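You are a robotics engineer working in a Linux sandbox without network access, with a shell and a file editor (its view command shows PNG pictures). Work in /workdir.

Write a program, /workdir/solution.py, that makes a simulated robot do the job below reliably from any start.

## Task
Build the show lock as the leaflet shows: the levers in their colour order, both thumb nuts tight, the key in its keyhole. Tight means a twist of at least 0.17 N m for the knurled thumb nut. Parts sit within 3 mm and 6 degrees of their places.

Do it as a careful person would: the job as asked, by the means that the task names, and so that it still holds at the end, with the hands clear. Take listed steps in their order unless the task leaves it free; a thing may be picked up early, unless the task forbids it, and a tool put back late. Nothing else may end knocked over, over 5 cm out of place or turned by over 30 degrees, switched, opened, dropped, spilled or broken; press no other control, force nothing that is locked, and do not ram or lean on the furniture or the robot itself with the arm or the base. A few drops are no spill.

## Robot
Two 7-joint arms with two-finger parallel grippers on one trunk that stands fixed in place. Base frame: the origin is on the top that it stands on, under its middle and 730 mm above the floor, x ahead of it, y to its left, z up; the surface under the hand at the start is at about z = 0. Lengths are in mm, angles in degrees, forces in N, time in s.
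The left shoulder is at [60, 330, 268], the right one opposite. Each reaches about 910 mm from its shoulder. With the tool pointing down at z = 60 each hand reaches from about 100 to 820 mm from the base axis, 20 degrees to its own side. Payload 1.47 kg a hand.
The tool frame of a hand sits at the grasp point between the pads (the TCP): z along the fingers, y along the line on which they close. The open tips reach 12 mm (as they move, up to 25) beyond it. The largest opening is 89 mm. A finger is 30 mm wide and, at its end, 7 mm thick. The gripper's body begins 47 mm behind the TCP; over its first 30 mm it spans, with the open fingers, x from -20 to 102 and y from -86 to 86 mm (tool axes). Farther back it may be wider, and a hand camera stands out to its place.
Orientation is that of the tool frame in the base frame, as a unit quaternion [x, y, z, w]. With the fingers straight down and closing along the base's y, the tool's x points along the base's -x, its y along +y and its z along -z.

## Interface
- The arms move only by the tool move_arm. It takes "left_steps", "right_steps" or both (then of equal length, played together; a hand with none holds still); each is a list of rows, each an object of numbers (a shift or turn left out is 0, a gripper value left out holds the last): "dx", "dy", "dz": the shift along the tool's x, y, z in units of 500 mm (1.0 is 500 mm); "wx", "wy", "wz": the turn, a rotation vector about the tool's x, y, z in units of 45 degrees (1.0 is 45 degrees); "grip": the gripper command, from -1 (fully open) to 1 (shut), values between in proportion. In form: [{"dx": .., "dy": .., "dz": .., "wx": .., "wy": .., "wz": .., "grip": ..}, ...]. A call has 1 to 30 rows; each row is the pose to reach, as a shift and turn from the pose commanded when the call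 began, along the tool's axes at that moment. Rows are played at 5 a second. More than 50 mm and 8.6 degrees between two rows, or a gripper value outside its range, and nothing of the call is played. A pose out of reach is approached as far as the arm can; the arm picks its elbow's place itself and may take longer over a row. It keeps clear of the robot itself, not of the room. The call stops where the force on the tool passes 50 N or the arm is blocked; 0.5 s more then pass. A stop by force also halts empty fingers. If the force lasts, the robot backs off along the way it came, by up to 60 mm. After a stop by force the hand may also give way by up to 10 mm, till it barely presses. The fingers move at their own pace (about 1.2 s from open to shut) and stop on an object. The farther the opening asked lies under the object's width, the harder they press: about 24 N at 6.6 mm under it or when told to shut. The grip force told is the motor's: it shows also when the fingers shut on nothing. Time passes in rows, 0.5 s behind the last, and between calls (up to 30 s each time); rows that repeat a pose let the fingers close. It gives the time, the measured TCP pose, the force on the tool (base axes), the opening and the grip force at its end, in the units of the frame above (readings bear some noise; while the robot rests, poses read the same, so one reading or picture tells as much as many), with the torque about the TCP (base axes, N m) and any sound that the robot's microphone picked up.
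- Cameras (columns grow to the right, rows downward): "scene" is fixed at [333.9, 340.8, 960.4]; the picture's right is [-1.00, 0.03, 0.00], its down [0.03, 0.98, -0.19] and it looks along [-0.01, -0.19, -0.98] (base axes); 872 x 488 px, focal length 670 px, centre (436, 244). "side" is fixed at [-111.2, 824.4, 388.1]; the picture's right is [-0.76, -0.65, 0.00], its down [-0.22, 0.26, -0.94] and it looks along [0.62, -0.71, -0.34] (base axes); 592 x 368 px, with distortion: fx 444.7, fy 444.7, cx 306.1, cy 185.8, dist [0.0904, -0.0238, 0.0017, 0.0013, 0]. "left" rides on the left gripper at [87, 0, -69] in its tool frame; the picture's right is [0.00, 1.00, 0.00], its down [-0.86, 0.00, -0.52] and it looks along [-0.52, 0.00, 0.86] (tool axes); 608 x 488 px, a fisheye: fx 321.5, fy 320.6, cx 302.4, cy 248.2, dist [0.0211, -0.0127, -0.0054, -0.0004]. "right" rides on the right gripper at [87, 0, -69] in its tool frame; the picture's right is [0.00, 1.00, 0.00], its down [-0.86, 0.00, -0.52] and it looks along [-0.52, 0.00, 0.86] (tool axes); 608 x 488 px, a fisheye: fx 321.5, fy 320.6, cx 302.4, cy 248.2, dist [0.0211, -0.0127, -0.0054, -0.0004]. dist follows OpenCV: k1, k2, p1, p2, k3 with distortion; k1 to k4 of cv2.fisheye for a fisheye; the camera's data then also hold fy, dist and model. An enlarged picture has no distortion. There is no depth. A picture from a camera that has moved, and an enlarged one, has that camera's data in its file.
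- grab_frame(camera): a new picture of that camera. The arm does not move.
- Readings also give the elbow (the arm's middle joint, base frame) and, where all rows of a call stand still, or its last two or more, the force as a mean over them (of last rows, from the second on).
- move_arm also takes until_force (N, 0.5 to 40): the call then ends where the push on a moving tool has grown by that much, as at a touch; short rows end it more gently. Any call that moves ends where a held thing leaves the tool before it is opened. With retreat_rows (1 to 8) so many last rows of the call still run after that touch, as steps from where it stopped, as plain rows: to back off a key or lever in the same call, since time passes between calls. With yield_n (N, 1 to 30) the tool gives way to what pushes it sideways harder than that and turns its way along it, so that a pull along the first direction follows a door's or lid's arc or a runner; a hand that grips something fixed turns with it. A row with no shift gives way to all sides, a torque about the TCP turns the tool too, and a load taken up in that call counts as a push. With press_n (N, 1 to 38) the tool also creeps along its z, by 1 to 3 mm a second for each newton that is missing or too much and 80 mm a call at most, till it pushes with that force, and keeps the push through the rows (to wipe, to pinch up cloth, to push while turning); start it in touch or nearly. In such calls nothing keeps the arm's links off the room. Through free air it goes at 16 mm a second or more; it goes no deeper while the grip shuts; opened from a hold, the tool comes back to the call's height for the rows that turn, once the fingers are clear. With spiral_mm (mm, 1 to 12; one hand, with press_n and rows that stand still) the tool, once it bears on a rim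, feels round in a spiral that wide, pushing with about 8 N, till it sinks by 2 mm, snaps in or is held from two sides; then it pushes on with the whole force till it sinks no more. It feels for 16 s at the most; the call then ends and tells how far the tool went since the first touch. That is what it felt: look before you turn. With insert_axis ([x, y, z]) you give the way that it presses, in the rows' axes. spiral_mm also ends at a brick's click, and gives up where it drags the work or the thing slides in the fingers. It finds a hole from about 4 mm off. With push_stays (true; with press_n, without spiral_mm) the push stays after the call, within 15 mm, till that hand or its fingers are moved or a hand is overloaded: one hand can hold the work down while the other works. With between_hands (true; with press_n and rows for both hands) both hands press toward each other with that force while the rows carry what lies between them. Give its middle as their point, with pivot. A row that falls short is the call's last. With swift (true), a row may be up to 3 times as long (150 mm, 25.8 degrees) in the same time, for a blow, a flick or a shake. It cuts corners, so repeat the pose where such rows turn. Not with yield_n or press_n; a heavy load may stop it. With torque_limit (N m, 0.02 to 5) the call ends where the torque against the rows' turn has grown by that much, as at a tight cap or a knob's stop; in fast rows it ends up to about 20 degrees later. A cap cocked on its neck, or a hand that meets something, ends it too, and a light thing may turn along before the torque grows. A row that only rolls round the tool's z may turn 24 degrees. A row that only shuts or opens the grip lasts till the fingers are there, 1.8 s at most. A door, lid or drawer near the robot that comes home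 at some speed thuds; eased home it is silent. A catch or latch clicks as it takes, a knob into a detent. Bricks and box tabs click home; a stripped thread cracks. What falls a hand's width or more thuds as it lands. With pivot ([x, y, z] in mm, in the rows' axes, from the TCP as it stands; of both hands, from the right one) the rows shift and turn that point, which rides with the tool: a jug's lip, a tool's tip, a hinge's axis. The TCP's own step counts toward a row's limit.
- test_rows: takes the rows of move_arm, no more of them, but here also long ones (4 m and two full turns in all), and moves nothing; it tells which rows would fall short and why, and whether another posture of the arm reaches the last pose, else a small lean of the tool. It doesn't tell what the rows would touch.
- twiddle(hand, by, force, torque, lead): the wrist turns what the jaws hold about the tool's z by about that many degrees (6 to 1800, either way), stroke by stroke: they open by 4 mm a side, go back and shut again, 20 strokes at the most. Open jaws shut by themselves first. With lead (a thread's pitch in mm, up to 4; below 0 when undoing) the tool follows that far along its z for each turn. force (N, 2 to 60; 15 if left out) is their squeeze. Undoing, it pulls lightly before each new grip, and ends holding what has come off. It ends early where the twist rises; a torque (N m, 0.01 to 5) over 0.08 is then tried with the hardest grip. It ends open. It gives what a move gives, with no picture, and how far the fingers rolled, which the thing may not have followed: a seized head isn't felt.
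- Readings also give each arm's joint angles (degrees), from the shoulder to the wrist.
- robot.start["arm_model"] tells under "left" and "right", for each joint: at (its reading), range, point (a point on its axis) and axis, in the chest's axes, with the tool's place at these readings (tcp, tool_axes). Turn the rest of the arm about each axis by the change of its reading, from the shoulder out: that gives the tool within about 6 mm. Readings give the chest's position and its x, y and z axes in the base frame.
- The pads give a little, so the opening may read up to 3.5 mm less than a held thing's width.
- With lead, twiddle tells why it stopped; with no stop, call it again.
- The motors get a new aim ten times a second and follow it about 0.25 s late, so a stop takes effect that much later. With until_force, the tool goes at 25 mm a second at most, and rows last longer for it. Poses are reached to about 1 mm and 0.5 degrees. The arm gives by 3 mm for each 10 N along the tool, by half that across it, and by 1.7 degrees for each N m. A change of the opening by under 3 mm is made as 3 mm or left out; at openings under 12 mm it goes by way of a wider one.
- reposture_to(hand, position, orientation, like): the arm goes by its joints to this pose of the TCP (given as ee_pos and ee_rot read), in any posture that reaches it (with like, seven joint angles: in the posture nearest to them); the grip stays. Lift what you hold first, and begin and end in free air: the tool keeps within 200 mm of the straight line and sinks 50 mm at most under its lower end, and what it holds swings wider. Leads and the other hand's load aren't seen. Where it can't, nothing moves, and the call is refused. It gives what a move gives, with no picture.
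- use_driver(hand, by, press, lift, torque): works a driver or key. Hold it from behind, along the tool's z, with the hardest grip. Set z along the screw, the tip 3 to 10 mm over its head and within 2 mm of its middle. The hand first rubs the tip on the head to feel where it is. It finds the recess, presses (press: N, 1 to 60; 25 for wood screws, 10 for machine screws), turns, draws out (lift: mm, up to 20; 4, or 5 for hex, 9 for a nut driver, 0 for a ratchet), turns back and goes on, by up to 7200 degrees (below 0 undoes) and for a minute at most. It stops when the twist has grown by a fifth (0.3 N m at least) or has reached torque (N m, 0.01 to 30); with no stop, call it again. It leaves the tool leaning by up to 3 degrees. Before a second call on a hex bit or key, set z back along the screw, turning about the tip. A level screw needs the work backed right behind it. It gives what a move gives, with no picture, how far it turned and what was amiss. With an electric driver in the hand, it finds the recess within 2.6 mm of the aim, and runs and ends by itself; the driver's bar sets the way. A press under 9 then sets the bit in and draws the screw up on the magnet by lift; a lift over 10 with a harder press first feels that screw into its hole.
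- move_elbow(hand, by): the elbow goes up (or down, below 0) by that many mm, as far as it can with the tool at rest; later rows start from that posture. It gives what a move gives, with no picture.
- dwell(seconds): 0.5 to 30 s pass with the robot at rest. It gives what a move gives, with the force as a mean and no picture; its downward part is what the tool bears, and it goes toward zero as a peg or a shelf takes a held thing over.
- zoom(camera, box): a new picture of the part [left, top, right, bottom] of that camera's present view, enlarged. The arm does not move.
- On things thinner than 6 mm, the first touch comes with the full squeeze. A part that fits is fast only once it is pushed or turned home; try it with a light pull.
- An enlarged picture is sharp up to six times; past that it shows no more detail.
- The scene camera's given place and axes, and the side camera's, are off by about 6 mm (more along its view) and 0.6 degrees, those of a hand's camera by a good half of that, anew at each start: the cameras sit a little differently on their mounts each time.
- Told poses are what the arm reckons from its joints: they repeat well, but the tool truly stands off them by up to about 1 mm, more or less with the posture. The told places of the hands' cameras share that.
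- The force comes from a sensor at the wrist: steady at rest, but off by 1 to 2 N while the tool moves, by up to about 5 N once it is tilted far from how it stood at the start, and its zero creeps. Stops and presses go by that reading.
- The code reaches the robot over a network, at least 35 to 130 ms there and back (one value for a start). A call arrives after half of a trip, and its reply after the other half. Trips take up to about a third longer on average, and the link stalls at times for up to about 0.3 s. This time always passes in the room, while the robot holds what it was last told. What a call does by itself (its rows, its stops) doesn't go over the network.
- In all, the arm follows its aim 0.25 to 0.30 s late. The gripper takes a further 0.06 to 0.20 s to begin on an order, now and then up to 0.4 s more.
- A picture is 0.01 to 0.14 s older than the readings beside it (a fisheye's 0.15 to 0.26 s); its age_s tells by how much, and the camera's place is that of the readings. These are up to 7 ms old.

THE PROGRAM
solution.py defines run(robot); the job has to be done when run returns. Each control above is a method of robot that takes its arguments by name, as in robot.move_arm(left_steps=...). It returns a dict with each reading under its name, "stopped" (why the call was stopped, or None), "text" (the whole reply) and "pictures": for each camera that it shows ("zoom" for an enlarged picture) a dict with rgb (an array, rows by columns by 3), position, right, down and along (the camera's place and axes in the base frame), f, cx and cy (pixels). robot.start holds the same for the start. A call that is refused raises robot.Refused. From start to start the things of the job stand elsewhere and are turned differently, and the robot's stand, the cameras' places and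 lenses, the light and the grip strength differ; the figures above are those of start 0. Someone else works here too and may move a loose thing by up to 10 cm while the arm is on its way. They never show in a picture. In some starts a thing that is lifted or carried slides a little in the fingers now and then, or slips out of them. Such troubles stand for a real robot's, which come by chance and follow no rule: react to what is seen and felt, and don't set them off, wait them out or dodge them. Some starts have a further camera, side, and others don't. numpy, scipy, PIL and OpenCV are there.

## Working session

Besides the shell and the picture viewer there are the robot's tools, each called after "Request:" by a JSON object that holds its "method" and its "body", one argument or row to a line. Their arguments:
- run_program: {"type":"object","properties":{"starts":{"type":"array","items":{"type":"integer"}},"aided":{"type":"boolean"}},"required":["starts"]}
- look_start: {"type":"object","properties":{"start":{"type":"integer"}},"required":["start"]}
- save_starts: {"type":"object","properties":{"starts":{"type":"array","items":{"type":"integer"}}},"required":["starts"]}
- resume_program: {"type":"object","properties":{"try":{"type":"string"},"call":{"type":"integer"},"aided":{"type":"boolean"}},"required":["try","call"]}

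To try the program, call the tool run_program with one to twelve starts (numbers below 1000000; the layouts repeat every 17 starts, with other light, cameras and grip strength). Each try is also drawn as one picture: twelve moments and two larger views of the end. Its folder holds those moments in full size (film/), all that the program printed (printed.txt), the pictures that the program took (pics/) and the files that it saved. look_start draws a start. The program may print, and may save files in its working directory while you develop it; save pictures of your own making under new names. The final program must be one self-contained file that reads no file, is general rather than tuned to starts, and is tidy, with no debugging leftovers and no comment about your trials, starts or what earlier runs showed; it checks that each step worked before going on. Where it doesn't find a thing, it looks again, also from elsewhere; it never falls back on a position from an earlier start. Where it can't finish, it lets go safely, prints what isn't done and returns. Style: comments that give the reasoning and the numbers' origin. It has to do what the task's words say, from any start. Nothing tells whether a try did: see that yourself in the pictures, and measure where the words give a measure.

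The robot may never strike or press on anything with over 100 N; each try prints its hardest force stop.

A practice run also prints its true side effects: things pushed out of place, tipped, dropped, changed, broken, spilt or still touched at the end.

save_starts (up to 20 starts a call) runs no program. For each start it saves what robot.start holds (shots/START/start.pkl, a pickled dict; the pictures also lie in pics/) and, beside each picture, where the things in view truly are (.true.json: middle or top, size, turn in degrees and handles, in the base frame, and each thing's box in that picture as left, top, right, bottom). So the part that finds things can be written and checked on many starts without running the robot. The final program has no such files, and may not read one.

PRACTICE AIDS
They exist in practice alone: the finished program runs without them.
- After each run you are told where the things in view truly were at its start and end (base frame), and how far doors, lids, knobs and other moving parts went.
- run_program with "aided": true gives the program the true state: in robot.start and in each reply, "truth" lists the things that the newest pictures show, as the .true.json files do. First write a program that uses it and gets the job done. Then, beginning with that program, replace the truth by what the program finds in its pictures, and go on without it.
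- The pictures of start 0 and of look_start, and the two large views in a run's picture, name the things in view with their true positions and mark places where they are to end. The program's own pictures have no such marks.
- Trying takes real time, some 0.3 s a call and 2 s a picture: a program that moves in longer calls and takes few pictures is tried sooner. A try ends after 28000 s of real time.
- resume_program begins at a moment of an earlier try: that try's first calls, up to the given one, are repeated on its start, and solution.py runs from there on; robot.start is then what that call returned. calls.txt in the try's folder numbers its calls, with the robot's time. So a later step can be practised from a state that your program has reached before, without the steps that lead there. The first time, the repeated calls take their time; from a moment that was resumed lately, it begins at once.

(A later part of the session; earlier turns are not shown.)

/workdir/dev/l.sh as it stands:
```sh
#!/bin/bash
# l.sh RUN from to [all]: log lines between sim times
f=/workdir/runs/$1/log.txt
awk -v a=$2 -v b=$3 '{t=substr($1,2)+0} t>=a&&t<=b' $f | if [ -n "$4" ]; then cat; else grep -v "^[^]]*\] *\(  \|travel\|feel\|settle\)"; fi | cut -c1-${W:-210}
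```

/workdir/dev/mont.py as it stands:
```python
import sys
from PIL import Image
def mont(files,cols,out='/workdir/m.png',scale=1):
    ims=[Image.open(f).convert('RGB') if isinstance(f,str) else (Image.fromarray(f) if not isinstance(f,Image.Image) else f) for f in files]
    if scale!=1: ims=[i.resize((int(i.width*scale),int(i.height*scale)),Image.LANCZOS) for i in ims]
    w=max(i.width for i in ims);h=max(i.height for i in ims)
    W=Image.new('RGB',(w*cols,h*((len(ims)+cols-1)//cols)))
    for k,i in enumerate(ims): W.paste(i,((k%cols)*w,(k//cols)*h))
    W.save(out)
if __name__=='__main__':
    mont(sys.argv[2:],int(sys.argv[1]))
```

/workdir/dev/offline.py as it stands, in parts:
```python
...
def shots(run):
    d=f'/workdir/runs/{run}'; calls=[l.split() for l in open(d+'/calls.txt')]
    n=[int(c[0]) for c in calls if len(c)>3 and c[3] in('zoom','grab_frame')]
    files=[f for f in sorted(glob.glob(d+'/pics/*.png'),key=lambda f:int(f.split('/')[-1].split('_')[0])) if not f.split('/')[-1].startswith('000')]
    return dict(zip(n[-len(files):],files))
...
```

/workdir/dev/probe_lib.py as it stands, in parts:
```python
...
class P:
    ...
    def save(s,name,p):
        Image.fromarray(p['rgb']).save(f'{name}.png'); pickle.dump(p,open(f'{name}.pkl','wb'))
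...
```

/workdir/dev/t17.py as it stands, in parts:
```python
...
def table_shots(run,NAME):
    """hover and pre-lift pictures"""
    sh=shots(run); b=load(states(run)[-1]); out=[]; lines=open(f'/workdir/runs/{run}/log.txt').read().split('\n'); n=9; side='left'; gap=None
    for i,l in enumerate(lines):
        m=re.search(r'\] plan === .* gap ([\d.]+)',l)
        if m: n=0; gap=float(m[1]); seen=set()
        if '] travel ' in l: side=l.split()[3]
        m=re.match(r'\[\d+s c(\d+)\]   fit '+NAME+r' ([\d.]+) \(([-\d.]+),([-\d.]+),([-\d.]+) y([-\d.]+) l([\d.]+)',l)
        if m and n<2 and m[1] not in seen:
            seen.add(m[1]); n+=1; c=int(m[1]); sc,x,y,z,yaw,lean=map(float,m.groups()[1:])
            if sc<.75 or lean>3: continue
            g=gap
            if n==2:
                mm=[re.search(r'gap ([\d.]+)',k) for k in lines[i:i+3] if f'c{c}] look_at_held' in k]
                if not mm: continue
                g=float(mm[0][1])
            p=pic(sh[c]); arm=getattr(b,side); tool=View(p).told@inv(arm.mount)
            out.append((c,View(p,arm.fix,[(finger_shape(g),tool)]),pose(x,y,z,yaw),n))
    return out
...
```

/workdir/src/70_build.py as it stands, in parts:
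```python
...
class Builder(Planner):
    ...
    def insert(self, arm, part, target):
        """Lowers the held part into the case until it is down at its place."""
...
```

```bash
cd /workdir; cat src/30_vision.py; cat dev/debug.py dev/drops.py dev/offline.py
```

```text
# ---------------------------------------------------------------------------------------
# Pictures: projecting, searching for a shape, fitting it
# ---------------------------------------------------------------------------------------

class View:
    """One picture and its camera; fix is the camera's true pose in the frame of its told one."""

    def __init__(self, picture, fix=np.eye(4), blockers=()):
        self.picture = picture
        self.told = np.eye(4)
        axes = np.array([picture[k] for k in ("right", "down", "along")]).T
        self.told[:3, :3] = Rotation.from_matrix(axes).as_matrix()
        self.told[:3, 3] = picture["position"]
        self.pose = self.told @ fix
        self.blockers = list(blockers)
        self.image = cv2.GaussianBlur(picture["rgb"].astype(np.float32), (0, 0), 0.8)

    @property
    def eye(self):
        return self.pose[:3, 3]

    def project(self, points):
        p = self.picture
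        x, y, z = np.moveaxis((points - self.eye) @ self.pose[:3, :3], -1, 0)
        if p.get("model") == "fisheye":
            r = np.hypot(x, y) + 1e-9
            angle = np.arctan2(r, z)
            scale = angle * np.polyval(np.r_[p["dist"][::-1], 1], angle ** 2) / r
        else:
            scale = 1 / np.maximum(z, 1e-3)
        return np.stack([p["cx"] + p["f"] * scale * x,
                         p["cy"] + p.get("fy", p["f"]) * scale * y], -1)

    def covers(self, uv, margin=4):
        height, width = self.image.shape[:2]
        return ((uv > margin) & (uv < [width - margin, height - margin])).all(-1)

    def colours(self, uv):
        """Colours at an (n, m, 2) array of picture coordinates; pixel centres lie at halves."""
        return cv2.remap(self.image, (uv - 0.5).astype(np.float32), None, cv2.INTER_LINEAR,
                         borderMode=cv2.BORDER_REPLICATE)

    def shows(self, shape, T, others=()):
        """Which of the shape's edge points are in the picture and not hidden."""
        probes = apply(T, shape.probes)
        seen = shape.shows(apply(inv(T), self.eye)) & self.covers(self.project(probes))
        for other, U in [*others, *self.blockers]:
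            seen[seen] = ~other.hides(apply(inv(U), probes[seen]), apply(inv(U), self.eye))
        return seen

    def along(self, point, z):
        """The place at height z that is seen where the point is."""
        return self.eye + (point - self.eye) * (z - self.eye[2]) / (point[2] - self.eye[2])

    def nearer_and_farther(self, shape, T, rises):
        """Poses that look much the same as T from here."""
        centre = apply(T, shape.centre)
        return [pose(*(self.along(centre, centre[2] + rise) - centre)) @ T for rise in rises]

    def model(self, shape, T):
        """The shape with the edges that are of use from this side."""
        return shape if unit(apply(inv(T), self.eye) - shape.centre)[2] > 0.55 else shape.whole


def find_edges(view, points, tangents, reach):
    """Looks across each expected edge, reach mm to either side, for the real one.

    Returns the picture's normals (in mm per pixel) and how far off each edge is (mm, or nan).
    """
    uv = view.project(points)
    along = unit(view.project(points + 0.1 * tangents) - uv)
    across = along[:, ::-1] * [1, -1]
    mm = np.linalg.norm(points - view.eye, axis=1, keepdims=True) / view.picture["f"]
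    span = max(reach / np.median(mm), 2.5)
    offsets = np.arange(-int(span) - 2, int(span) + 3)
    line = uv[:, None] + offsets[:, None] * across[:, None]
    profile = sum(view.colours(line + k * along[:, None]) for k in (-2, 0, 2)) / 3
    slope = np.linalg.norm(profile[:, 2:] - profile[:, :-2], axis=2) / 2
    left, middle, right = slope[:, :-2], slope[:, 1:-1], slope[:, 2:]
    # 2.5 grey levels a pixel stand clear of the grain; nearness counts for more than strength.
    peaks = (middle >= left) & (middle > right) & (middle > 2.5)
    merit = peaks * np.sqrt(middle) * np.exp(-(offsets[2:-2] / span) ** 2)
    k = merit.argmax(1)
    a, b, c = (s[np.arange(len(k)), k] for s in (left, middle, right))
    offset = offsets[2:-2][k] + (a - c) / np.minimum(2 * (a - 2 * b + c), -1e-6)
    return across * mm, np.where(peaks.any(1), offset * mm[:, 0], np.nan)


Fit = namedtuple("Fit", "pose score")


def fit(shape, T, views, freedom, reach=2.5, others=(), axes=None):
    """Moves the shape from pose T until its edges lie on those of the pictures.

    freedom is how far (mm, degrees) it may plausibly be from T, along and about axes, which
    ride on the shape and are level unless given. Rounded edges make a thing look some 0.15 mm
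    fatter or thinner with the light; that is fitted too, lest it be taken for a change of
    distance. The score is the share of the visible edge that is found within 0.3 mm or 1.3 pixels.
    """
    axes = inv(T) @ pose(*apply(T, shape.centre)) if axes is None else axes
    start, stiffness, fat = T @ axes, np.diag(1 / np.square([*freedom, 0.15])), 0.0
    nudges = [axes @ step(0.01 * e) @ inv(axes) for e in np.eye(6)]

    def compare(view, seen):
        local, outward = shape.points[seen] + fat * shape.outward[seen], shape.outward[seen]
        points = apply(T, local)
        normals, miss = find_edges(view, points, shape.tangents[seen] @ T[:3, :3].T, span)
        nudged = np.array([apply(T @ d, local) for d in nudges] + [apply(T, local + 0.01 * outward)])
        return normals, miss, 100 * ((view.project(nudged) - view.project(points)) * normals).sum(2).T

    for n, span in enumerate(np.r_[np.geomspace(reach, 0.5, 7), 0.5, 0.5]):
        if n % 4 == 0:
            showing = [view.shows(shape, T, others) for view in views]
            if min(seen.sum() for seen in showing) < 20:
                return Fit(T, 0.0)
        normals, miss, J = map(np.concatenate, zip(*map(compare, views, showing)))
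        found, move = np.isfinite(miss), np.zeros(7)
        J, miss, strayed = J[found], miss[found], np.r_[between(start, T @ axes), fat]
        for _ in range(4):
            # Neighbouring points err alike, so each counts as a measurement good to 0.4 mm.
            weight = 1 / (1 + ((miss - J @ move) / (0.35 * span)) ** 2) ** 2 / 0.4 ** 2
            move = np.linalg.solve((J.T * weight) @ J + stiffness,
                                   (J.T * weight) @ miss - stiffness @ strayed)
        T, fat = T @ axes @ step(move[:6]) @ inv(axes), np.clip(fat + move[6], -0.3, 0.3)
    limit = np.maximum(0.3, 1.3 * np.linalg.norm(normals[found], axis=1))
    found[found] = np.abs(miss - J @ move) < limit
    # The short edges across a long thing count for as much as all those along it.
    normals = unit(normals)
    weight = (normals @ inv(normals.T @ normals / len(normals) + 0.05 * np.eye(2)) * normals).sum(1)
    return Fit(T, np.average(found, weights=weight))


def best_fit(shape, starts, *arguments, **options):
    return max((fit(shape, T, *arguments, **options) for T in starts), key=lambda f: f.score)


def plan_grid(x, y, z, half_x, half_y, cell):
    gx, gy = np.meshgrid(np.arange(-half_x, half_x, cell), np.arange(-half_y, half_y, cell))
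    return np.stack([gx + x, gy + y, np.full_like(gx, z)], -1)


def search(shape, view, poses, spread, best=5):
    """Slides each of the poses (all about one spot) up to spread mm in x and y over the picture.

    The picture is flattened onto the plane of the shape's edges, where a shift of the shape is
    a shift of its image. Edge directions are compared as doubled angles, so that it does not
    matter which side is the brighter. Returns the best few distinct poses.
    """
    cell = np.clip(shape.radius / 70, 0.3, 1.0)
    spot = np.median(apply(poses[0], shape.points), axis=0)
    spot[:2] = apply(poses[0], shape.centre)[:2]

    def flatten(points):
        rays = points - view.eye
        return (view.eye + rays * ((spot[2] - view.eye[2]) / rays[:, 2:]) - spot) @ [1, 1j, 0]

    drawings = []
    for T in poses:
        seen = shape.shows(apply(inv(T), view.eye))
        at = flatten(apply(T, shape.points[seen]))
        along = flatten(apply(T, shape.points[seen] + 0.1 * shape.tangents[seen])) - at
        drawings.append((at, -along ** 2 / np.abs(along) / np.abs(along).sum()))
    half = max(np.abs(at).max() for at, _ in drawings) + 2
    uv = view.project(plan_grid(*spot, half + spread, half + spread, cell))
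    flat = cv2.GaussianBlur(view.colours(uv), (0, 0), 0.8)
    g = cv2.Sobel(flat, cv2.CV_32F, 1, 0) / 8 + 1j * cv2.Sobel(flat, cv2.CV_32F, 0, 1) / 8
    edges = (g ** 2).sum(2) / ((np.abs(g) ** 2).sum(2) + 4.0 ** 2) * view.covers(uv)
    edges = cv2.GaussianBlur(np.dstack([edges.real, edges.imag]).astype(np.float32), (0, 0), 1.2)
    results = []
    for T, (at, weight) in zip(poses, drawings):
        template = np.zeros((int(2 * half / cell),) * 2 + (2,), np.float32)
        rows, columns = np.round((np.array([at.imag, at.real]) + half) / cell).astype(int)
        np.add.at(template, (rows, columns), np.c_[weight.real, weight.imag])
        _, value, _, (dx, dy) = cv2.minMaxLoc(cv2.matchTemplate(edges, template, cv2.TM_CCORR))
        results.append((value, pose(dx * cell - spread, dy * cell - spread) @ T))
    chosen = []
    for _, T in sorted(results, key=lambda r: -r[0]):
        if len(chosen) < best and all(np.abs(between(T, U)).max() > 5 for U in chosen):
            chosen.append(T)
    return chosen




# ======================= DEBUG (never in the final file) =======================
import pickle, time, traceback, sys, zlib, base64
from PIL import Image
_T0=time.time(); _N=[0]; _LOG=open('log.txt','w'); _NOW=[0.0]
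def log(*a):
    print(f'[{_NOW[0]:.0f}s c{_N[0]}]',*a,file=_LOG,flush=True)
_NAMES={v:k for k,v in list(globals().items()) if isinstance(v,Shape)}
def _name(s): return _NAMES.get(s) or [n+'w' for k,n in _NAMES.items() if vars(k).get('whole') is s][0]
def _p(T): return f'({T[0,3]:.1f},{T[1,3]:.1f},{T[2,3]:.1f} y{yaw_of(T):.1f} l{lean_of(T):.1f})' if T is not None else 'None'
def _overlay(v,shape,T,others,tag):
    im=v.picture['rgb'].copy(); m=v.shows(shape,T,others)
    for u in v.project(apply(T,shape.points[m])):
        if 1<u[0]<im.shape[1]-1 and 0<u[1]<im.shape[0]: im[int(u[1]),int(u[0])-1:int(u[0])+1]=(255,0,255)
    cv2.putText(im,tag,(4,16),0,.55,(255,255,0),1); Image.fromarray(im).save(f'o{_N[0]:04d}_{tag.split()[0]}.jpg',quality=88)
_depth=[0]
_fit,_best_fit,_recognise,_recognise_fallen=fit,best_fit,recognise,recognise_fallen
def _report(shape,f,views,others):
    view=views[-1]
    if _depth[0]==0:
        log('  fit',_name(shape),f'{f.score:.2f}',_p(f.pose)); _overlay(view,shape,f.pose,others,f'{_name(shape)} {f.score:.2f}')
def fit(shape,T,view,freedom,reach=2.5,others=(),**k):
    f=_fit(shape,T,view,freedom,reach,others,**k); _report(shape,f,view,others); return f
def best_fit(shape,starts,view,freedom,reach=2.5,others=(),**k):
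    _depth[0]+=1; f=_best_fit(shape,starts,view,freedom,reach,others,**k); _depth[0]-=1; _report(shape,f,view,others); return f
def recognise(part,view,spot,*a):
    _depth[0]+=1; f=_recognise(part,view,spot,*a); _depth[0]-=1
    log('  recognise',part.name,np.round(spot),f'{f.score:.2f}',_p(f.pose))
    return f
def recognise_fallen(part,view,spot,known,level):
    _depth[0]+=1; f=_recognise_fallen(part,view,spot,known,level); _depth[0]-=1
    log('fallen?',part.name,np.round(spot),level,f'{f.score:.2f}',_p(f.pose)); _overlay(view,part.shape.whole,f.pose,(),f'fallen{int(level)} {f.score:.2f}')
    return f
class _Robot:
    def __init__(s,r): s.r=r; s.start=r.start; s.Refused=r.Refused
    def __getattr__(s,name):
        def call(**k):
            try: rep=getattr(s.r,name)(**k)
            except s.r.Refused as e: log('  REFUSED',name,e); raise
            _N[0]+=1; _NOW[0]=rep.get('time_s',_NOW[0])
            if name=='test_rows':
                if 'every row is in reach' not in rep['text']: log('  test:',rep['text'][:110].replace('\n',' '))
            elif name not in('grab_frame','zoom','dwell','move_arm') or rep.get('stopped') or 'heard' in rep['text'] or 'sound' in rep['text']:
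                side='left' if 'left_steps' in k or k.get('hand')=='left' else 'right'
                extra=[l for l in rep['text'].split('\n') if not l.startswith(('left_','right_','time_s','chest','left joints','right joints'))]
                extra=' '.join(extra).replace("the force on the tool changed by as much as was asked; the commanded pose now lies on the row's","TOUCH")
                log('  ',name,{a:b for a,b in k.items() if 'steps' not in a},'|',extra[:330],rep.get(side+'_ee_pos'),'F',rep.get(side+'_wrist_force'),'M',rep.get(side+'_torque'),'gap',rep.get(side+'_finger_gap'))
            return rep
        return call
def _wrap(cls,name,show):
    f=getattr(cls,name)
    def g(self,*a,**k):
        try: r=f(self,*a,**k)
        except Trouble as e:
            if not getattr(e,'logged',0): e.logged=1; log(name,'TROUBLE',e)
            raise
        t=show(self,a,r)
        if t: log(name,t)
        return r
    setattr(cls,name,g)
_wrap(Bench,'calibrate',lambda s,a,r:f'{a[0].side} fix {np.round(between(np.eye(4),a[0].fix),2)} case {_p(s.case.pose)}')
_wrap(Bench,'look_at_held',lambda s,a,r:f'{a[1].name} change {np.round(between(r.pose,a[2].pose),2)} gap {a[0].gap}')
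_wrap(Planner,'plan_drag',lambda s,a,r:f'=== {a[0].name} {_p(a[0].pose)} to {_p(a[1])} '+('NONE' if r is None else f'{r.arm.side} cost {r.cost:.1f} {_p(a[0].pose@r.grip.pose)}'))
_wrap(Builder,'comb',lambda s,a,r:'done')
_wrap(Planner,'plan',lambda s,a,r:f'=== {a[0].name} {_p(a[0].pose)} NONE' if r is None else f'=== {a[0].name} {_p(a[0].pose)} {r.arm.side} cost {r.cost:.1f} gap {r.gap} pick {np.round(r.arm.polar(a[0].pose@r.grip.pose))} '+(f'RELAY w{r.grip.width}' if r.target is None else f'place {np.round(r.arm.polar(s.case.pose@r.target@r.grip.pose)[:4])}'))
_wrap(Planner,'free_place',lambda s,a,r:_p(r[0])+_p(r[1]))
_wrap(Builder,'inspect',lambda s,a,r:f'>>> {a[0].name} '+('None' if r is None else f'{np.round(misplacement(a[0],r),1)} {np.round(between(a[0].seat,r),1)}'))
_wrap(Builder,'install',lambda s,a,r:None)
_wrap(Bench,'find',lambda s,a,r:f'{a[0].name} {_p(a[0].pose)}')
_wrap(Bench,'confirm',lambda s,a,r:f'{a[0].name} {r} {_p(a[0].pose)}')
_wrap(Bench,'find_case',lambda s,a,r:_p(s.case.pose))
_wrap(Builder,'recover',lambda s,a,r:'done')
_wrap(Arm,'feel',lambda s,a,r:f'left {r:.2f} off {np.round(between(s.pose,a[0]),2)} F {s.readings[s.side+"_wrist_force"]}')
_wrap(Arm,'travel',lambda s,a,r:f'{s.side} {np.round(s.polar(s.pose)[:4])} J {np.round(s.joints)} elbow {np.round(s.readings[s.side+"_elbow"])}')
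_wrap(Arm,'settle',lambda s,a,r:f'{np.round(between(s.pose,a[0]),2)}')
def _all(s): return [s.case,s.block,*s.parts]
def _state(s):
    arms={a.side:{k:v for k,v in vars(a).items() if k not in('robot','readings')} for a in (s.left,s.right)}
    arms={a:{**d,'lens':{**d['lens'],'rgb':np.zeros_like(d['lens']['rgb'])}} for a,d in arms.items()}
    return dict(arms=arms,readings={k:v for k,v in s.left.readings.items() if k.startswith(('left_','right_'))},
        parts=[(p.pose,p.seated,p.last_seen) for p in _all(s)],ribs={_all(s).index(p):T for p,T in s.ribs.items()},
        map={k:v for k,v in vars(s.map).items() if k not in('grid','apart')},active=s.active.side,done=[s.parts.index(p) for p in s.done],failed=[p.failed for p in s.parts])
def restore(robot,st):
    class R: start=None
    b=Builder.__new__(Builder); rd=st['readings']; init=Arm.__init__
    def fake(a,r,side,readings): a.stuck=False; a.most_tilt=71 if side=="left" else 46; vars(a).update(st['arms'][side]); a.robot=robot; a.readings=rd
    Arm.__init__=fake; R.start={}; b.__init__(R); Arm.__init__=init
    b.active=getattr(b,st['active'])
    for p,(T,sd,ls) in zip(_all(b),st['parts']): p.pose,p.seated,p.last_seen=T,sd,ls
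    b.ribs={_all(b)[i]:T for i,T in st['ribs'].items()}; vars(b.map).update({k:(v if v.shape==b.map.free.shape else v.repeat(2,0).repeat(2,1)) for k,v in st['map'].items() if k!='feet'})
    b.done=[b.parts[i] for i in st.get('done',[i for i,p in enumerate(b.parts) if p.seated])]
    return b
_install=Builder.install
def _inst(s,part):
    open(f'state_{_N[0]}_{part.name.split()[0]}.pkl','wb').write(zlib.compress(pickle.dumps(_state(s)))); return _install(s,part)
Builder.install=_inst
def resume(robot,blob,call):
    _N[0]=call; b=restore(robot,pickle.loads(zlib.decompress(base64.b64decode(blob)))); b.left.rest()
    return b
def _say(*a):
    log('PRINT',*a); __import__('builtins').print(f'[{_NOW[0]:.0f}s c{_N[0]}]',*a)
print=lambda *a,**k: __import__('builtins').print(*a,**k) if k else _say(*a)
_run=run
def run(robot):
    np.set_printoptions(suppress=True,linewidth=200)
    try: _run(_Robot(robot))
    except Exception: log(traceback.format_exc()); print(traceback.format_exc()[-300:])
    print('real',round(time.time()-_T0),'s, cpu',round(time.process_time()))

# ---- deliberate drops (debug only)
_CASES=[(297,143),(277,305),(327,168),(220,153),(267,154),(314,161),(318,158),(173,157),(276,131),(284,137),(216,118),(355,130),(277,167),(242,117),(349,191),(264,111),(347,174)]
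_DROPS={0:'latch mid,follower case,red case,cover mid,key mid',2:'bolt lift,sleeve case,blue mid,collar case,nut case,key lift',
3:'latch case,sleeve mid,gold lift,cover case,nut mid',4:'bolt case,follower mid,green case,collar mid,key case',
5:'latch lift,sleeve lift,purple case,cover lift,nut case',9:'bolt mid,follower lift,red mid,collar lift,nut lift,key mid',
10:'latch case,follower case,blue case,cover case,key case',12:'bolt case,sleeve case,purple mid,nut case,key lift',
13:'latch mid,red lift,gold case,collar case,cover mid,nut mid',16:'bolt mid,sleeve mid,green mid,cover lift,key mid'}
_todo=[None]
_insert=Builder.insert
def _dropping(s,arm,part,target):
    if _todo[0] is None:
        k=int(np.argmin([np.linalg.norm(s.case.pose[:2,3]-c) for c in _CASES])); _todo[0]=dict(d.split() for d in _DROPS.get(k,'').split(',') if d); log('layout',k,_todo[0])
    phase=_todo[0].pop(part.name.split()[0],None)
    if phase:
        tool=lambda h: s.case.pose@raised(target,h)@s.held.pose
        above=part.entry-target[2,3]; goal=tool(max(above+45,CARRY-20-tool(0)[2,3])); way=arm.way(goal)
        if phase=='mid': arm.run(way[:len(way)*6//10])
        if phase=='case': arm.run(way); arm.move(tool(above+s.chance.uniform(15,50)))
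        arm.rest(); _say('DROP',part.name,phase); log(_p(arm.pose@inv(s.held.pose)))
        arm.set_gap(s.held.width+(26 if part is s.key else 4)); arm.rest(); arm.set_gap(0)
        raise Trouble('the part has slipped out of the fingers')
    return _insert(s,arm,part,target)
Builder.insert=_dropping
_say0=_say
def _say(*a):
    log('PRINT',*a)
    if 'slipped out' not in str(a[0]): __import__('builtins').print(f'[{_NOW[0]:.0f}s]',*[str(x).replace('Another attempt is needed: ','! ') for x in a])
from env import *
import zlib,re
_src=open('/workdir/dev/debug.py').read()
exec(_src[_src.index('def _all(s)'):_src.index('_install=')],globals())
exec(_src[_src.index('def _p(T)'):_src.index('def _overlay')],globals())
P=_p
def load(f,robot=None): return restore(robot,pickle.loads(zlib.decompress(open(f,'rb').read())))
def states(run): return sorted(glob.glob(f'/workdir/runs/{run}/state_*.pkl'),key=lambda f:int(f.split('_')[-2]))
def shots(run):
    d=f'/workdir/runs/{run}'; calls=[l.split() for l in open(d+'/calls.txt')]
    n=[int(c[0]) for c in calls if len(c)>3 and c[3] in('zoom','grab_frame')]
    files=[f for f in sorted(glob.glob(d+'/pics/*.png'),key=lambda f:int(f.split('/')[-1].split('_')[0])) if not f.split('/')[-1].startswith('000')]
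    return dict(zip(n[-len(files):],files))
np.set_printoptions(suppress=True,linewidth=200,precision=2)
```

```bash
cd /workdir; for d in runs/01[3458]_start* runs/013* runs/019_start35 runs/019_start41; do [ -f $d/log.txt ] && grep -H "left the tool" $d/log.txt | sed 's/runs\///; s/\/log.txt//' | cut -c1-330; done | sort -u | head -40; echo; for d in runs/019_start*; do grep -H "left the tool" $d/log.txt | sed 's/runs\///; s/\/log.txt//' | cut -c1-330; done
```

```text
013_start13:<run_path>.Trouble: the left arm was stopped: stopped in row 8 (left hand): the held thing left the tool; the commanded pose is now the measured one
013_start13:[837s c459]    move_arm {} | stopped in row 8 (left hand): the held thing left the tool; the commanded pose is now the measured one [415.8, 363.6, 96.6] F [-0.6, -0.3, 0.2] M [0.06, -0.13, 0.02] gap 0.0
014_start2:[403s c251]    move_arm {} | heard: thud stopped in row 8 (right hand): the held thing left the tool; the commanded pose is now the measured one [292.6, 203.6, 165.3] F [0.0, 0.1, -0.1] M [-0.02, 0.04, 0.01] gap 0.0
015_start12:[518s c361]    move_arm {} | stopped in row 13 (left hand): the held thing left the tool; the commanded pose is now the measured one [506.0, 266.4, 157.0] F [-0.1, 0.5, 0.4] M [-0.07, -0.02, 0.0] gap 0.0
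015_start1:[172s c114]    move_arm {} | stopped in row 12 (right hand): the held thing left the tool; the commanded pose is now the measured one [268.5, 376.7, 135.7] F [0.7, 0.3, -0.6] M [-0.04, 0.06, 0.05] gap 0.0
015_start1:[738s c462]    move_arm {'until_force': 4.0} | stopped in row 8 (right hand): the held thing left the tool; the commanded pose is now the measured one [253.3, 169.1, 52.3] F [0.7, -0.4, -0.8] M [0.07, -0.09, 0.09] gap 0.0
015_start1:[805s c499]    move_arm {} | stopped in row 12 (left hand): the held thing left the tool; the commanded pose is now the measured one [211.9, 148.6, 120.2] F [1.0, 1.4, 0.3] M [-0.19, 0.14, -0.01] gap 0.0
015_start6:[435s c269]    move_arm {} | heard: thud stopped in row 5 (right hand): the held thing left the tool; the commanded pose is now the measured one [198.1, 195.4, 160.9] F [0.1, 0.3, 0.2] M [-0.02, 0.0, 0.0] gap 0.0
015_start8:[216s c145]    move_arm {} | stopped in row 3 (left hand): the held thing left the tool; the commanded pose is now the measured one [278.1, 73.2, 80.2] F [-0.2, -0.1, 0.3] M [0.02, 0.0, 0.0] gap 25.2
018_start12:[540s c425]    move_arm {} | heard: thud stopped in row 4 (right hand): the held thing left the tool; the commanded pose is now the measured one [130.8, 121.8, 165.8] F [0.4, -0.1, 0.1] M [0.01, 0.04, -0.02] gap 0.0
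018_start12:[590s c454]    move_arm {} | stopped in row 12 (right hand): the held thing left the tool; the commanded pose is now the measured one [84.7, 155.3, 126.1] F [0.4, 0.1, -0.5] M [0.01, 0.07, -0.01] gap 0.0
018_start13:[231s c160]    move_arm {} | stopped in row 7 (left hand): the held thing left the tool; the commanded pose is now the measured one [260.9, 224.0, 45.3] F [0.2, 0.0, 2.9] M [0.04, -0.02, 0.0] gap 15.0
018_start8:[763s c489]    move_arm {} | stopped in row 11 (left hand): the held thing left the tool; the commanded pose is now the measured one [264.4, 2.8, 108.7] F [0.0, 0.0, 0.2] M [0.01, 0.01, -0.01] gap 0.0
019_start35:[2022s c1104]    move_arm {} | heard: thud stopped in row 14 (left hand): the held thing left the tool; the commanded pose is now the measured one [386.7, 479.2, 164.1] F [0.8, -0.3, 0.5] M [0.05, 0.12, -0.01] gap 0.0
019_start35:[2839s c1477]    move_arm {} | stops so far: 1, the hardest at 63 N stopped in row 5 (left hand): the held thing left the tool; the commanded pose is now the measured one [322.9, 462.3, 42.0] F [0.9, -1.3, 0.0] M [0.13, 0.08, 0.03] gap 4.1
019_start35:[4033s c2078]    move_arm {} | heard: thud stops so far: 1, the hardest at 63 N stopped in row 21 (left hand): the held thing left the tool; the commanded pose is now the measured one [287.7, 422.2, 172.0] F [0.4, -1.9, 0.9] M [0.25, 0.06, -0.02] gap 0.0

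019_start35:[2022s c1104]    move_arm {} | heard: thud stopped in row 14 (left hand): the held thing left the tool; the commanded pose is now the measured one [386.7, 479.2, 164.1] F [0.8, -0.3, 0.5] M [0.05, 0.12, -0.01] gap 0.0
019_start35:[2839s c1477]    move_arm {} | stops so far: 1, the hardest at 63 N stopped in row 5 (left hand): the held thing left the tool; the commanded pose is now the measured one [322.9, 462.3, 42.0] F [0.9, -1.3, 0.0] M [0.13, 0.08, 0.03] gap 4.1
019_start35:[4033s c2078]    move_arm {} | heard: thud stops so far: 1, the hardest at 63 N stopped in row 21 (left hand): the held thing left the tool; the commanded pose is now the measured one [287.7, 422.2, 172.0] F [0.4, -1.9, 0.9] M [0.25, 0.06, -0.02] gap 0.0
019_start37:[228s c136]    move_arm {} | stopped in row 12 (left hand): the held thing left the tool; the commanded pose is now the measured one [342.5, 435.8, 130.2] F [0.0, 0.0, 0.2] M [-0.01, -0.01, -0.01] gap 0.0
019_start37:[284s c172]    move_arm {} | stopped in row 8 (left hand): the held thing left the tool; the commanded pose is now the measured one [295.7, 447.9, 55.9] F [0.0, -0.1, 0.2] M [0.01, -0.01, -0.01] gap 0.0
019_start39:[1055s c655]    move_arm {} | heard: thud stops so far: 1 stopped in row 6 (left hand): the held thing left the tool; the commanded pose is now the measured one [316.2, 136.3, 157.3] F [0.4, -0.4, -0.2] M [0.05, 0.04, 0.0] gap 0.0
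019_start46:[336s c202]    move_arm {} | stopped in row 13 (right hand): the held thing left the tool; the commanded pose is now the measured one [228.1, 315.1, 133.2] F [-0.7, 0.1, 0.5] M [-0.04, -0.1, 0.0] gap 0.0
019_start46:[402s c248]    move_arm {} | stopped in row 12 (right hand): the held thing left the tool; the commanded pose is now the measured one [213.4, 284.9, 135.5] F [-0.9, 0.5, 0.1] M [-0.09, -0.12, -0.04] gap 1.2
```

```bash
cd /workdir; W=260 dev/l.sh 019_start50 180 305 all | cut -c1-330 | head -70
```

```text
[182s c120] travel right [-25. 399. 330. -90.] J [ 21. -21. -38. 116. -13.  81. 102.] elbow [  10. -384.  557.]
[183s c121]    reposture_to {'hand': 'right', 'position': [422.72311481465994, -499.2473046962798, 330.0], 'like': [-25.0, -20, 0, 120, 0, 75, np.float64(90.0)], 'orientation': [-0.5372996083468239, 0.8433914458128857, 3.2900112277253217e-17, 5.164283172715045
[185s c123] travel left [ 55. 400. 330.   0.] J [-150.   45.  122.  113.  -37.   93.   34.] elbow [-80. 464. 494.]
[188s c124]    reposture_to {'hand': 'left', 'position': [289.6305745404185, 657.4608177155967, 330.0], 'like': [-55.0, -20, 0, 120, 0, 75, np.float64(0.11647012657425648)], 'orientation': [0.8865410567604157, 0.46264992670282085, -5.4284983373717755e-17, 2.83
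[190s c128] plan === latch bar (280.5,389.5,-0.2 y-133.4 l0.2) left cost 9.4 gap 23.4 pick [  8. 193.  28.  38.   0.  -0.   0.] place [-37. 398.  51. 126.]
[196s c130] travel left [  8. 192. 144.  38.] J [-29. -63.  22. 173.  21.  70.  20.] elbow [-140.  195.  443.]
[197s c132]   fit LATCH 1.00 (280.4,389.5,0.2 y-133.5 l0.2)
[200s c135] feel left 42.65 off [ 0.66  0.67 42.64  0.03  0.26  0.32] F [-0.3, -0.1, -0.3]
[200s c135] install TROUBLE the fingers met something above the latch bar
[200s c135] PRINT Another attempt is needed: the fingers met something above the latch bar.
[205s c137] recover done
[205s c140] plan === latch bar (280.4,389.5,0.2 y-133.5 l0.2) left cost 7.8 gap 23.4 pick [  9. 195.  33.  37.  -0. -25.  -0.] place [-36. 397.  55. 125.]
[210s c142] travel left [ 14. 219. 141.  33.] J [-36. -24.  12. 154.  14.  74.  14.] elbow [  6. 278. 556.]
[211s c144]   fit LATCH 1.00 (280.3,389.4,-0.3 y-133.6 l0.2)
[216s c147] feel left 0.25 off [ 0.17  0.16  0.25 -0.15 -0.19 -0.05] F [0.1, 0.7, 0.0]
[218s c148] settle [-0.1   0.3   0.19 -0.12 -0.2   0.05]
[219s c150]   fit LATCH 1.00 (280.0,389.2,-0.6 y-133.6 l0.6)
[219s c150] look_at_held latch bar change [-0.09  0.07  0.01  0.09 -0.52 -0.07] gap 14.0
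[222s c151] layout 16 {'bolt': 'mid', 'sleeve': 'mid', 'green': 'mid', 'cover': 'lift', 'key': 'mid'}
[227s c152] travel left [-36. 396. 145. 125.] J [-19. -18.  46. 148.  51.  46.  79.] elbow [ 20. 277. 558.]
[228s c154]   fit LATCH 0.92 (380.5,135.9,112.7 y-90.6 l0.4)
[228s c154] look_at_held latch bar change [-0.31 -0.14  0.32 -0.07  0.39 -0.37] gap 14.0
[228s c155]   fit CASE 0.92 (347.7,173.6,-0.1 y-90.8 l0.1)
[232s c157] feel left -0.30 off [-0.25 -0.35 -0.2   0.16  0.05  0.1 ] F [0.3, 1.7, -1.0]
[233s c159]   fit LATCH 0.94 (380.1,135.0,48.9 y-90.7 l0.6)
[233s c159] look_at_held latch bar change [ 0.18 -0.38  0.07  0.04 -0.57  0.  ] gap 14.0
[233s c160]   fit CASE 0.98 (347.2,173.9,-0.3 y-90.9 l0.1)
[237s c163] settle [-0.27 -0.02  0.24  0.09 -0.14  0.25]
[241s c164]    move_arm {'until_force': 4} | stopped in row 16 (left hand): TOUCH line, as far along as the tool got [379.0, 95.6, 55.0] F [0.7, 1.8, 0.2] M [-0.24, 0.12, -0.04] gap 14.0
[241s c164] feel left 1.11 off [ 0.54  0.2   0.97 -0.   -0.16  0.  ] F [0.7, 1.8, 0.2]
[248s c168] travel left [-36. 392. 165. 125.] J [-17. -22.  42. 147.  51.  51.  79.] elbow [  2. 276. 555.]
[253s c170] feel left 0.28 off [-0.41 -0.67  0.29  0.07  0.07  0.35] F [0.5, 1.6, -0.1]
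[254s c171] settle [-0.35  0.19 -0.24 -0.04  0.06 -0.12]
[257s c172] feel left -0.64 off [-0.22 -0.14  1.    0.06 -0.03 -0.06] F [0.6, 1.5, 0.0]
[263s c176]   fit CASE 0.96 (347.7,173.5,-0.2 y-90.8 l0.1)
[263s c177]   fit LATCH 0.98 (380.6,147.9,22.6 y-91.5 l0.2)
[263s c177] inspect >>> latch bar [0.4 0.7] [ 0.1  0.4  0.   0.1  0.  -0.7]
[266s c179] travel left [-36. 400. 330.  90.] J [-19. -23.  45. 116.  17.  82.  75.] elbow [ -6. 268. 552.]
[268s c180]    reposture_to {'hand': 'left', 'position': [382.9173802205093, 93.46656499003103, 330.0], 'like': [36.216184437599345, -20, 0, 120, 0, 75, np.float64(90.0)], 'orientation': [0.8918614207165042, 0.45230875100702916, -5.461076170817389e-17, 2.76959
[270s c183] plan === bolt (221.8,137.2,0.1 y108.1 l0.2) left cost 3.9 gap 47.4 pick [ -46.  217.   32. -115.    0.   -0.    0.] place [-37. 360.  54.  36.]
[282s c186] travel left [ -46.  217.  147. -116.] J [ 71. -56. -26. 170. -24.  65. -96.] elbow [ 12. 542. 471.]
[283s c188]   fit BOLT 0.94 (221.1,136.6,-0.3 y108.2 l0.2)
[288s c191] feel left 0.37 off [-0.03  0.11  0.37  0.02 -0.25 -0.17] F [0.1, 0.1, -0.3]
[295s c196] settle [ 1.43  1.81  3.24 -1.05 -0.07 -0.17]
[297s c197] install TROUBLE the fingers do not hold the bolt as they should
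[297s c197] PRINT Another attempt is needed: the fingers do not hold the bolt as they should.
[300s c199]    move_arm {} | stops so far: 1, the hardest at 96 N stopped in row 1 (left hand): the force on the tool passed its limit at 96 N (the readings are from after the stop); the commanded pose is now the measured one [203.2, 178.7, 23.3] F [0.3, 0.4, 
[304s c200] recover done
[304s c202] plan === bolt (221.1,136.6,-0.3 y108.2 l0.2) left cost 4.8 gap 47.4 pick [-47. 218.  31.  65.   0.   0.  -0.] place [ -37.  360.   54. -144.]
```

```bash
cd /workdir; grep "c199\]" runs/019_start50/log.txt; sed -n 185,203p runs/019_start50/calls.txt | cut -c1-400; ls runs/019_start50 | head -30; W=300 dev/l.sh 019_start50 304 345 all
```

```text
[300s c199]    move_arm {} | stops so far: 1, the hardest at 96 N stopped in row 1 (left hand): the force on the tool passed its limit at 96 N (the readings are from after the stop); the commanded pose is now the measured one [203.2, 178.7, 23.3] F [0.3, 0.4, 2.5] M [-0.02, -0.01, 0.01] gap 51.5
185 277.8 s move_arm
186 282.2 s move_arm
187 283.3 s dwell
188 283.3 s zoom
189 283.6 s test_rows
190 285.6 s move_arm
191 288.2 s move_arm
192 289.6 s move_arm
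193 290.7 s move_arm
194 291.9 s move_arm
195 293.6 s move_arm
196 294.8 s move_arm
197 296.9 s move_arm
198 298.4 s dwell
199 300.3 s move_arm
200 304.5 s move_arm
201 304.8 s test_rows
202 304.9 s test_rows
203 305.9 s move_arm
calls.txt
film
film.png
log.txt
o0015_CASE.jpg
o0019_CASE.jpg
o0023_CASE.jpg
o0027_CASE.jpg
o0031_CASE.jpg
o0099_CASE.jpg
o0103_CASE.jpg
o0107_CASE.jpg
o0111_CASE.jpg
o0115_CASE.jpg
o0132_LATCH.jpg
o0144_LATCH.jpg
o0150_LATCH.jpg
o0154_LATCH.jpg
o0155_CASE.jpg
o0159_LATCH.jpg
o0160_CASE.jpg
o0176_CASE.jpg
o0177_LATCH.jpg
o0188_BOLT.jpg
o0207_BOLT.jpg
o0215_BOLT.jpg
o0228_fallen1.jpg
o0232_BOLTw.jpg
o0239_BOLT.jpg
o0246_BOLT.jpg
[304s c200] recover done
[304s c202] plan === bolt (221.1,136.6,-0.3 y108.2 l0.2) left cost 4.8 gap 47.4 pick [-47. 218.  31.  65.   0.   0.  -0.] place [ -37.  360.   54. -144.]
[316s c205] travel left [-47. 218. 146.  65.] J [ 35. -52.  12. 170.  11.  62.  55.] elbow [-109.  435.  489.]
[317s c207]   fit BOLT 0.95 (218.9,144.4,-0.1 y108.4 l0.2)
[322s c210] feel left 0.31 off [-0.28 -0.69  0.32 -0.04 -0.41 -0.  ] F [0.0, 0.0, -0.2]
[326s c213] settle [ 0.63 -0.17 -0.37  0.11  0.08 -0.  ]
[327s c215]   fit BOLT 1.00 (219.4,144.2,-0.1 y108.4 l0.3)
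[327s c215] look_at_held bolt change [ 0.62  0.37 -0.06  0.12 -0.44 -0.02] gap 38.0
[338s c218] PRINT DROP bolt mid
[338s c218] (272.2,138.8,133.9 y-23.7 l0.1)
[339s c219]    move_arm {} | heard: thud stops so far: 1, the hardest at 96 N [306.8, 125.0, 165.0] F [-0.1, 0.0, -0.3] M [0.01, 0.0, 0.0] gap 41.6
[342s c221] install TROUBLE the part has slipped out of the fingers
[342s c221] PRINT Another attempt is needed: the part has slipped out of the fingers.
[344s c223] recover done
```

```bash
cd /workdir; cat dev/om.py; cat dev/env.py; for r in 36 39 43 47 50; do echo "== $r"; grep -n "DROP" runs/019_start$r/log.txt | tail -1; grep "fallen?\|confirm" runs/019_start$r/log.txt | awk -v t=$(grep DROP runs/019_start$r/log.txt | tail -1 | sed 's/^\[\([0-9]*\)s.*/\1/') '{tt=substr($1,2)+0} tt>t' | head -9 | cut -c1-150; done; ls runs/019_start36 | grep -v "^o0\|^o1\|state"
```

```text
# usage: om.py RUN size cols call1 call2 ... -> /tmp/k.png (overlays by call number)
import sys,glob; from PIL import Image
run,size,cols=sys.argv[1],int(sys.argv[2]),int(sys.argv[3])
fs=[sorted(glob.glob(f'/workdir/runs/{run}/o{int(c):04d}_*.jpg'))[-1] for c in sys.argv[4:]]
W=Image.new('RGB',(size*cols,size*((len(fs)+cols-1)//cols)))
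for i,f in enumerate(fs):
    im=Image.open(f); im=im.resize((size,int(size*im.height/im.width)),Image.LANCZOS); W.paste(im,(size*(i%cols),size*(i//cols)))
W.save('/tmp/k.png')
import sys,glob,json,pickle
sys.path.insert(0,'/workdir/dev')
for f in sorted(glob.glob('/workdir/src/*.py')): exec(compile(open(f).read(),f,'exec'))
from mont import mont
from PIL import Image
def pic(f):
    p=json.load(open(f.replace('.png','.json'))); p['rgb']=np.array(Image.open(f).convert('RGB'))
    for k in ('position','right','down','along'): p[k]=np.array(p[k],float)
    return p
def truth(s):
    T={}
    for f in glob.glob(f'/workdir/shots/{s%17}/pics/*.true.json'):
        for t in json.load(open(f))['things']: T[(t['name'],tuple(t['centre']))]=t
    return list(T.values())
def overlay(v,things,scale=1,col=((255,0,255),(0,255,255),(255,255,0))):
    im=cv2.resize(v.picture['rgb'],None,fx=scale,fy=scale,interpolation=cv2.INTER_CUBIC)
    for k,(s,T) in enumerate(things):
        m=v.shows(s,T,[t for j,t in enumerate(things) if j!=k])
        for u in v.project(apply(T,s.points[m]))*scale:
            im[int(u[1]),int(u[0])]=col[k%3]; im[int(u[1]),int(u[0])-1]=col[k%3]
    return im
== 36
405:[1074s c643] PRINT DROP blue lever mid
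[1103s c666] fallen? blue lever [358. 159.  20.] True 0.57 (370.0,137.6,32.5 y-91.6 l89.6)
[1103s c666] fallen? blue lever [358. 159.  20.] False 1.00 (375.4,151.7,27.1 y95.0 l76.3)
[1153s c678] confirm blue lever False None
[1190s c700] fallen? blue lever [353. 160.  20.] True 0.78 (327.6,168.7,24.2 y-97.1 l2.1)
[1211s c712] confirm blue lever False None
[1225s c721] fallen? blue lever [351. 159.  20.] True 0.84 (328.1,168.9,25.2 y-96.5 l1.0)
[1247s c733] confirm blue lever False None
[1268s c746] fallen? blue lever [354. 150.  20.] True 0.89 (328.8,169.4,27.6 y-96.5 l0.7)
[1288s c758] confirm blue lever False None
== 39
360:[920s c570] PRINT DROP purple lever case
[998s c621] fallen? purple lever [312. 169.  20.] True 0.88 (318.8,164.7,44.7 y-91.6 l8.7)
[1004s c625] confirm purple lever True (318.8,164.5,44.3 y-92.4 l10.6)
[1062s c662] fallen? purple lever [342. 186.  20.] True 0.75 (317.4,163.6,35.4 y-85.8 l4.1)
[1085s c675] confirm purple lever False None
[1091s c680] fallen? purple lever [338. 189.  20.] True 0.80 (316.6,162.7,33.4 y-85.1 l10.4)
[1098s c684] confirm purple lever True (314.7,162.1,26.4 y-83.6 l19.1)
[1124s c696] fallen? purple lever [345. 185.  20.] True 0.89 (317.2,162.7,35.9 y-86.5 l4.4)
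[1147s c709] confirm purple lever False None
[1156s c714] fallen? purple lever [341. 185.  20.] True 0.54 (332.3,185.3,37.7 y136.1 l89.6)
== 43
274:[787s c464] PRINT DROP red lever mid
[820s c487] fallen? red lever [312. 135.  20.] True 0.59 (306.4,136.0,30.9 y-91.0 l12.7)
[820s c487] fallen? red lever [312. 135.  20.] False 1.00 (332.8,132.6,26.7 y98.2 l75.0)
[870s c499] confirm red lever False None
[940s c533] fallen? red lever [306. 138.  20.] True 0.67 (319.4,117.7,37.2 y88.5 l104.4)
[940s c533] fallen? red lever [306. 138.  20.] False 0.92 (327.2,124.7,60.7 y-14.9 l75.0)
[988s c545] confirm red lever False None
[1000s c551] fallen? red lever [303. 134.  20.] True 0.64 (304.1,136.5,33.1 y-88.5 l91.6)
[1000s c551] fallen? red lever [303. 134.  20.] False 0.77 (325.1,125.7,50.1 y37.3 l67.2)
[1050s c563] confirm red lever False None
== 47
262:[804s c457] PRINT DROP red lever lift
[822s c471] fallen? red lever [527. 228.  20.] True 0.38 (553.4,190.8,23.7 y90.0 l88.6)
[822s c471] fallen? red lever [527. 228.  20.] False 0.78 (545.8,237.9,52.9 y-93.4 l83.2)
[868s c483] confirm red lever False None
[875s c488] fallen? red lever [526. 229.  20.] True 0.78 (551.8,208.2,37.9 y-89.7 l92.6)
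[875s c488] fallen? red lever [526. 229.  20.] False 0.63 (548.5,216.6,55.6 y-118.5 l86.5)
[922s c500] confirm red lever False None
[927s c505] fallen? red lever [526. 230.  20.] True 0.78 (551.1,242.6,42.7 y89.9 l93.5)
[927s c505] fallen? red lever [526. 230.  20.] False 0.85 (548.2,221.9,49.9 y-85.6 l84.9)
[974s c518] confirm red lever False None
== 50
300:[710s c483] PRINT DROP green lever mid
[739s c506] fallen? green lever [365. 184.  20.] True 0.77 (348.5,174.2,33.0 y-91.8 l1.4)
[739s c506] fallen? green lever [365. 184.  20.] False 0.65 (377.0,150.6,65.3 y-66.3 l80.0)
[787s c518] confirm green lever False None
[817s c535] fallen? green lever [358. 186.  20.] True 0.83 (392.7,157.2,34.9 y89.3 l85.9)
[838s c547] confirm green lever False None
[852s c556] fallen? green lever [367. 182.  20.] True 0.62 (356.9,187.0,36.8 y-98.0 l80.4)
[852s c556] fallen? green lever [367. 182.  20.] False 0.74 (376.8,183.6,50.9 y-136.3 l103.6)
[899s c568] confirm green lever False None
[909s c574] fallen? green lever [356. 184.  20.] True 0.47 (387.1,166.8,53.0 y87.0 l90.9)
calls.txt
film
film.png
log.txt
pics
printed.txt
solution.py
```

```bash
cd /workdir; python3 - <<'E'
import sys; sys.path.insert(0,'dev')
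from offline import *
items=[('019_start36',666),('019_start39',621),('019_start43',487),('019_start47',471),('019_start50',506),('019_start50',535)]
W=Image.new('RGB',(3*500,2*500))
for i,(r,c) in enumerate(items):
    s=shots(r); k=max(x for x in s if x<=c); im=Image.open(s[k]).resize((500,500)); W.paste(im,(500*(i%3),500*(i//3)))
W.save('/tmp/k.png')
E
```

```text
(no output)
```

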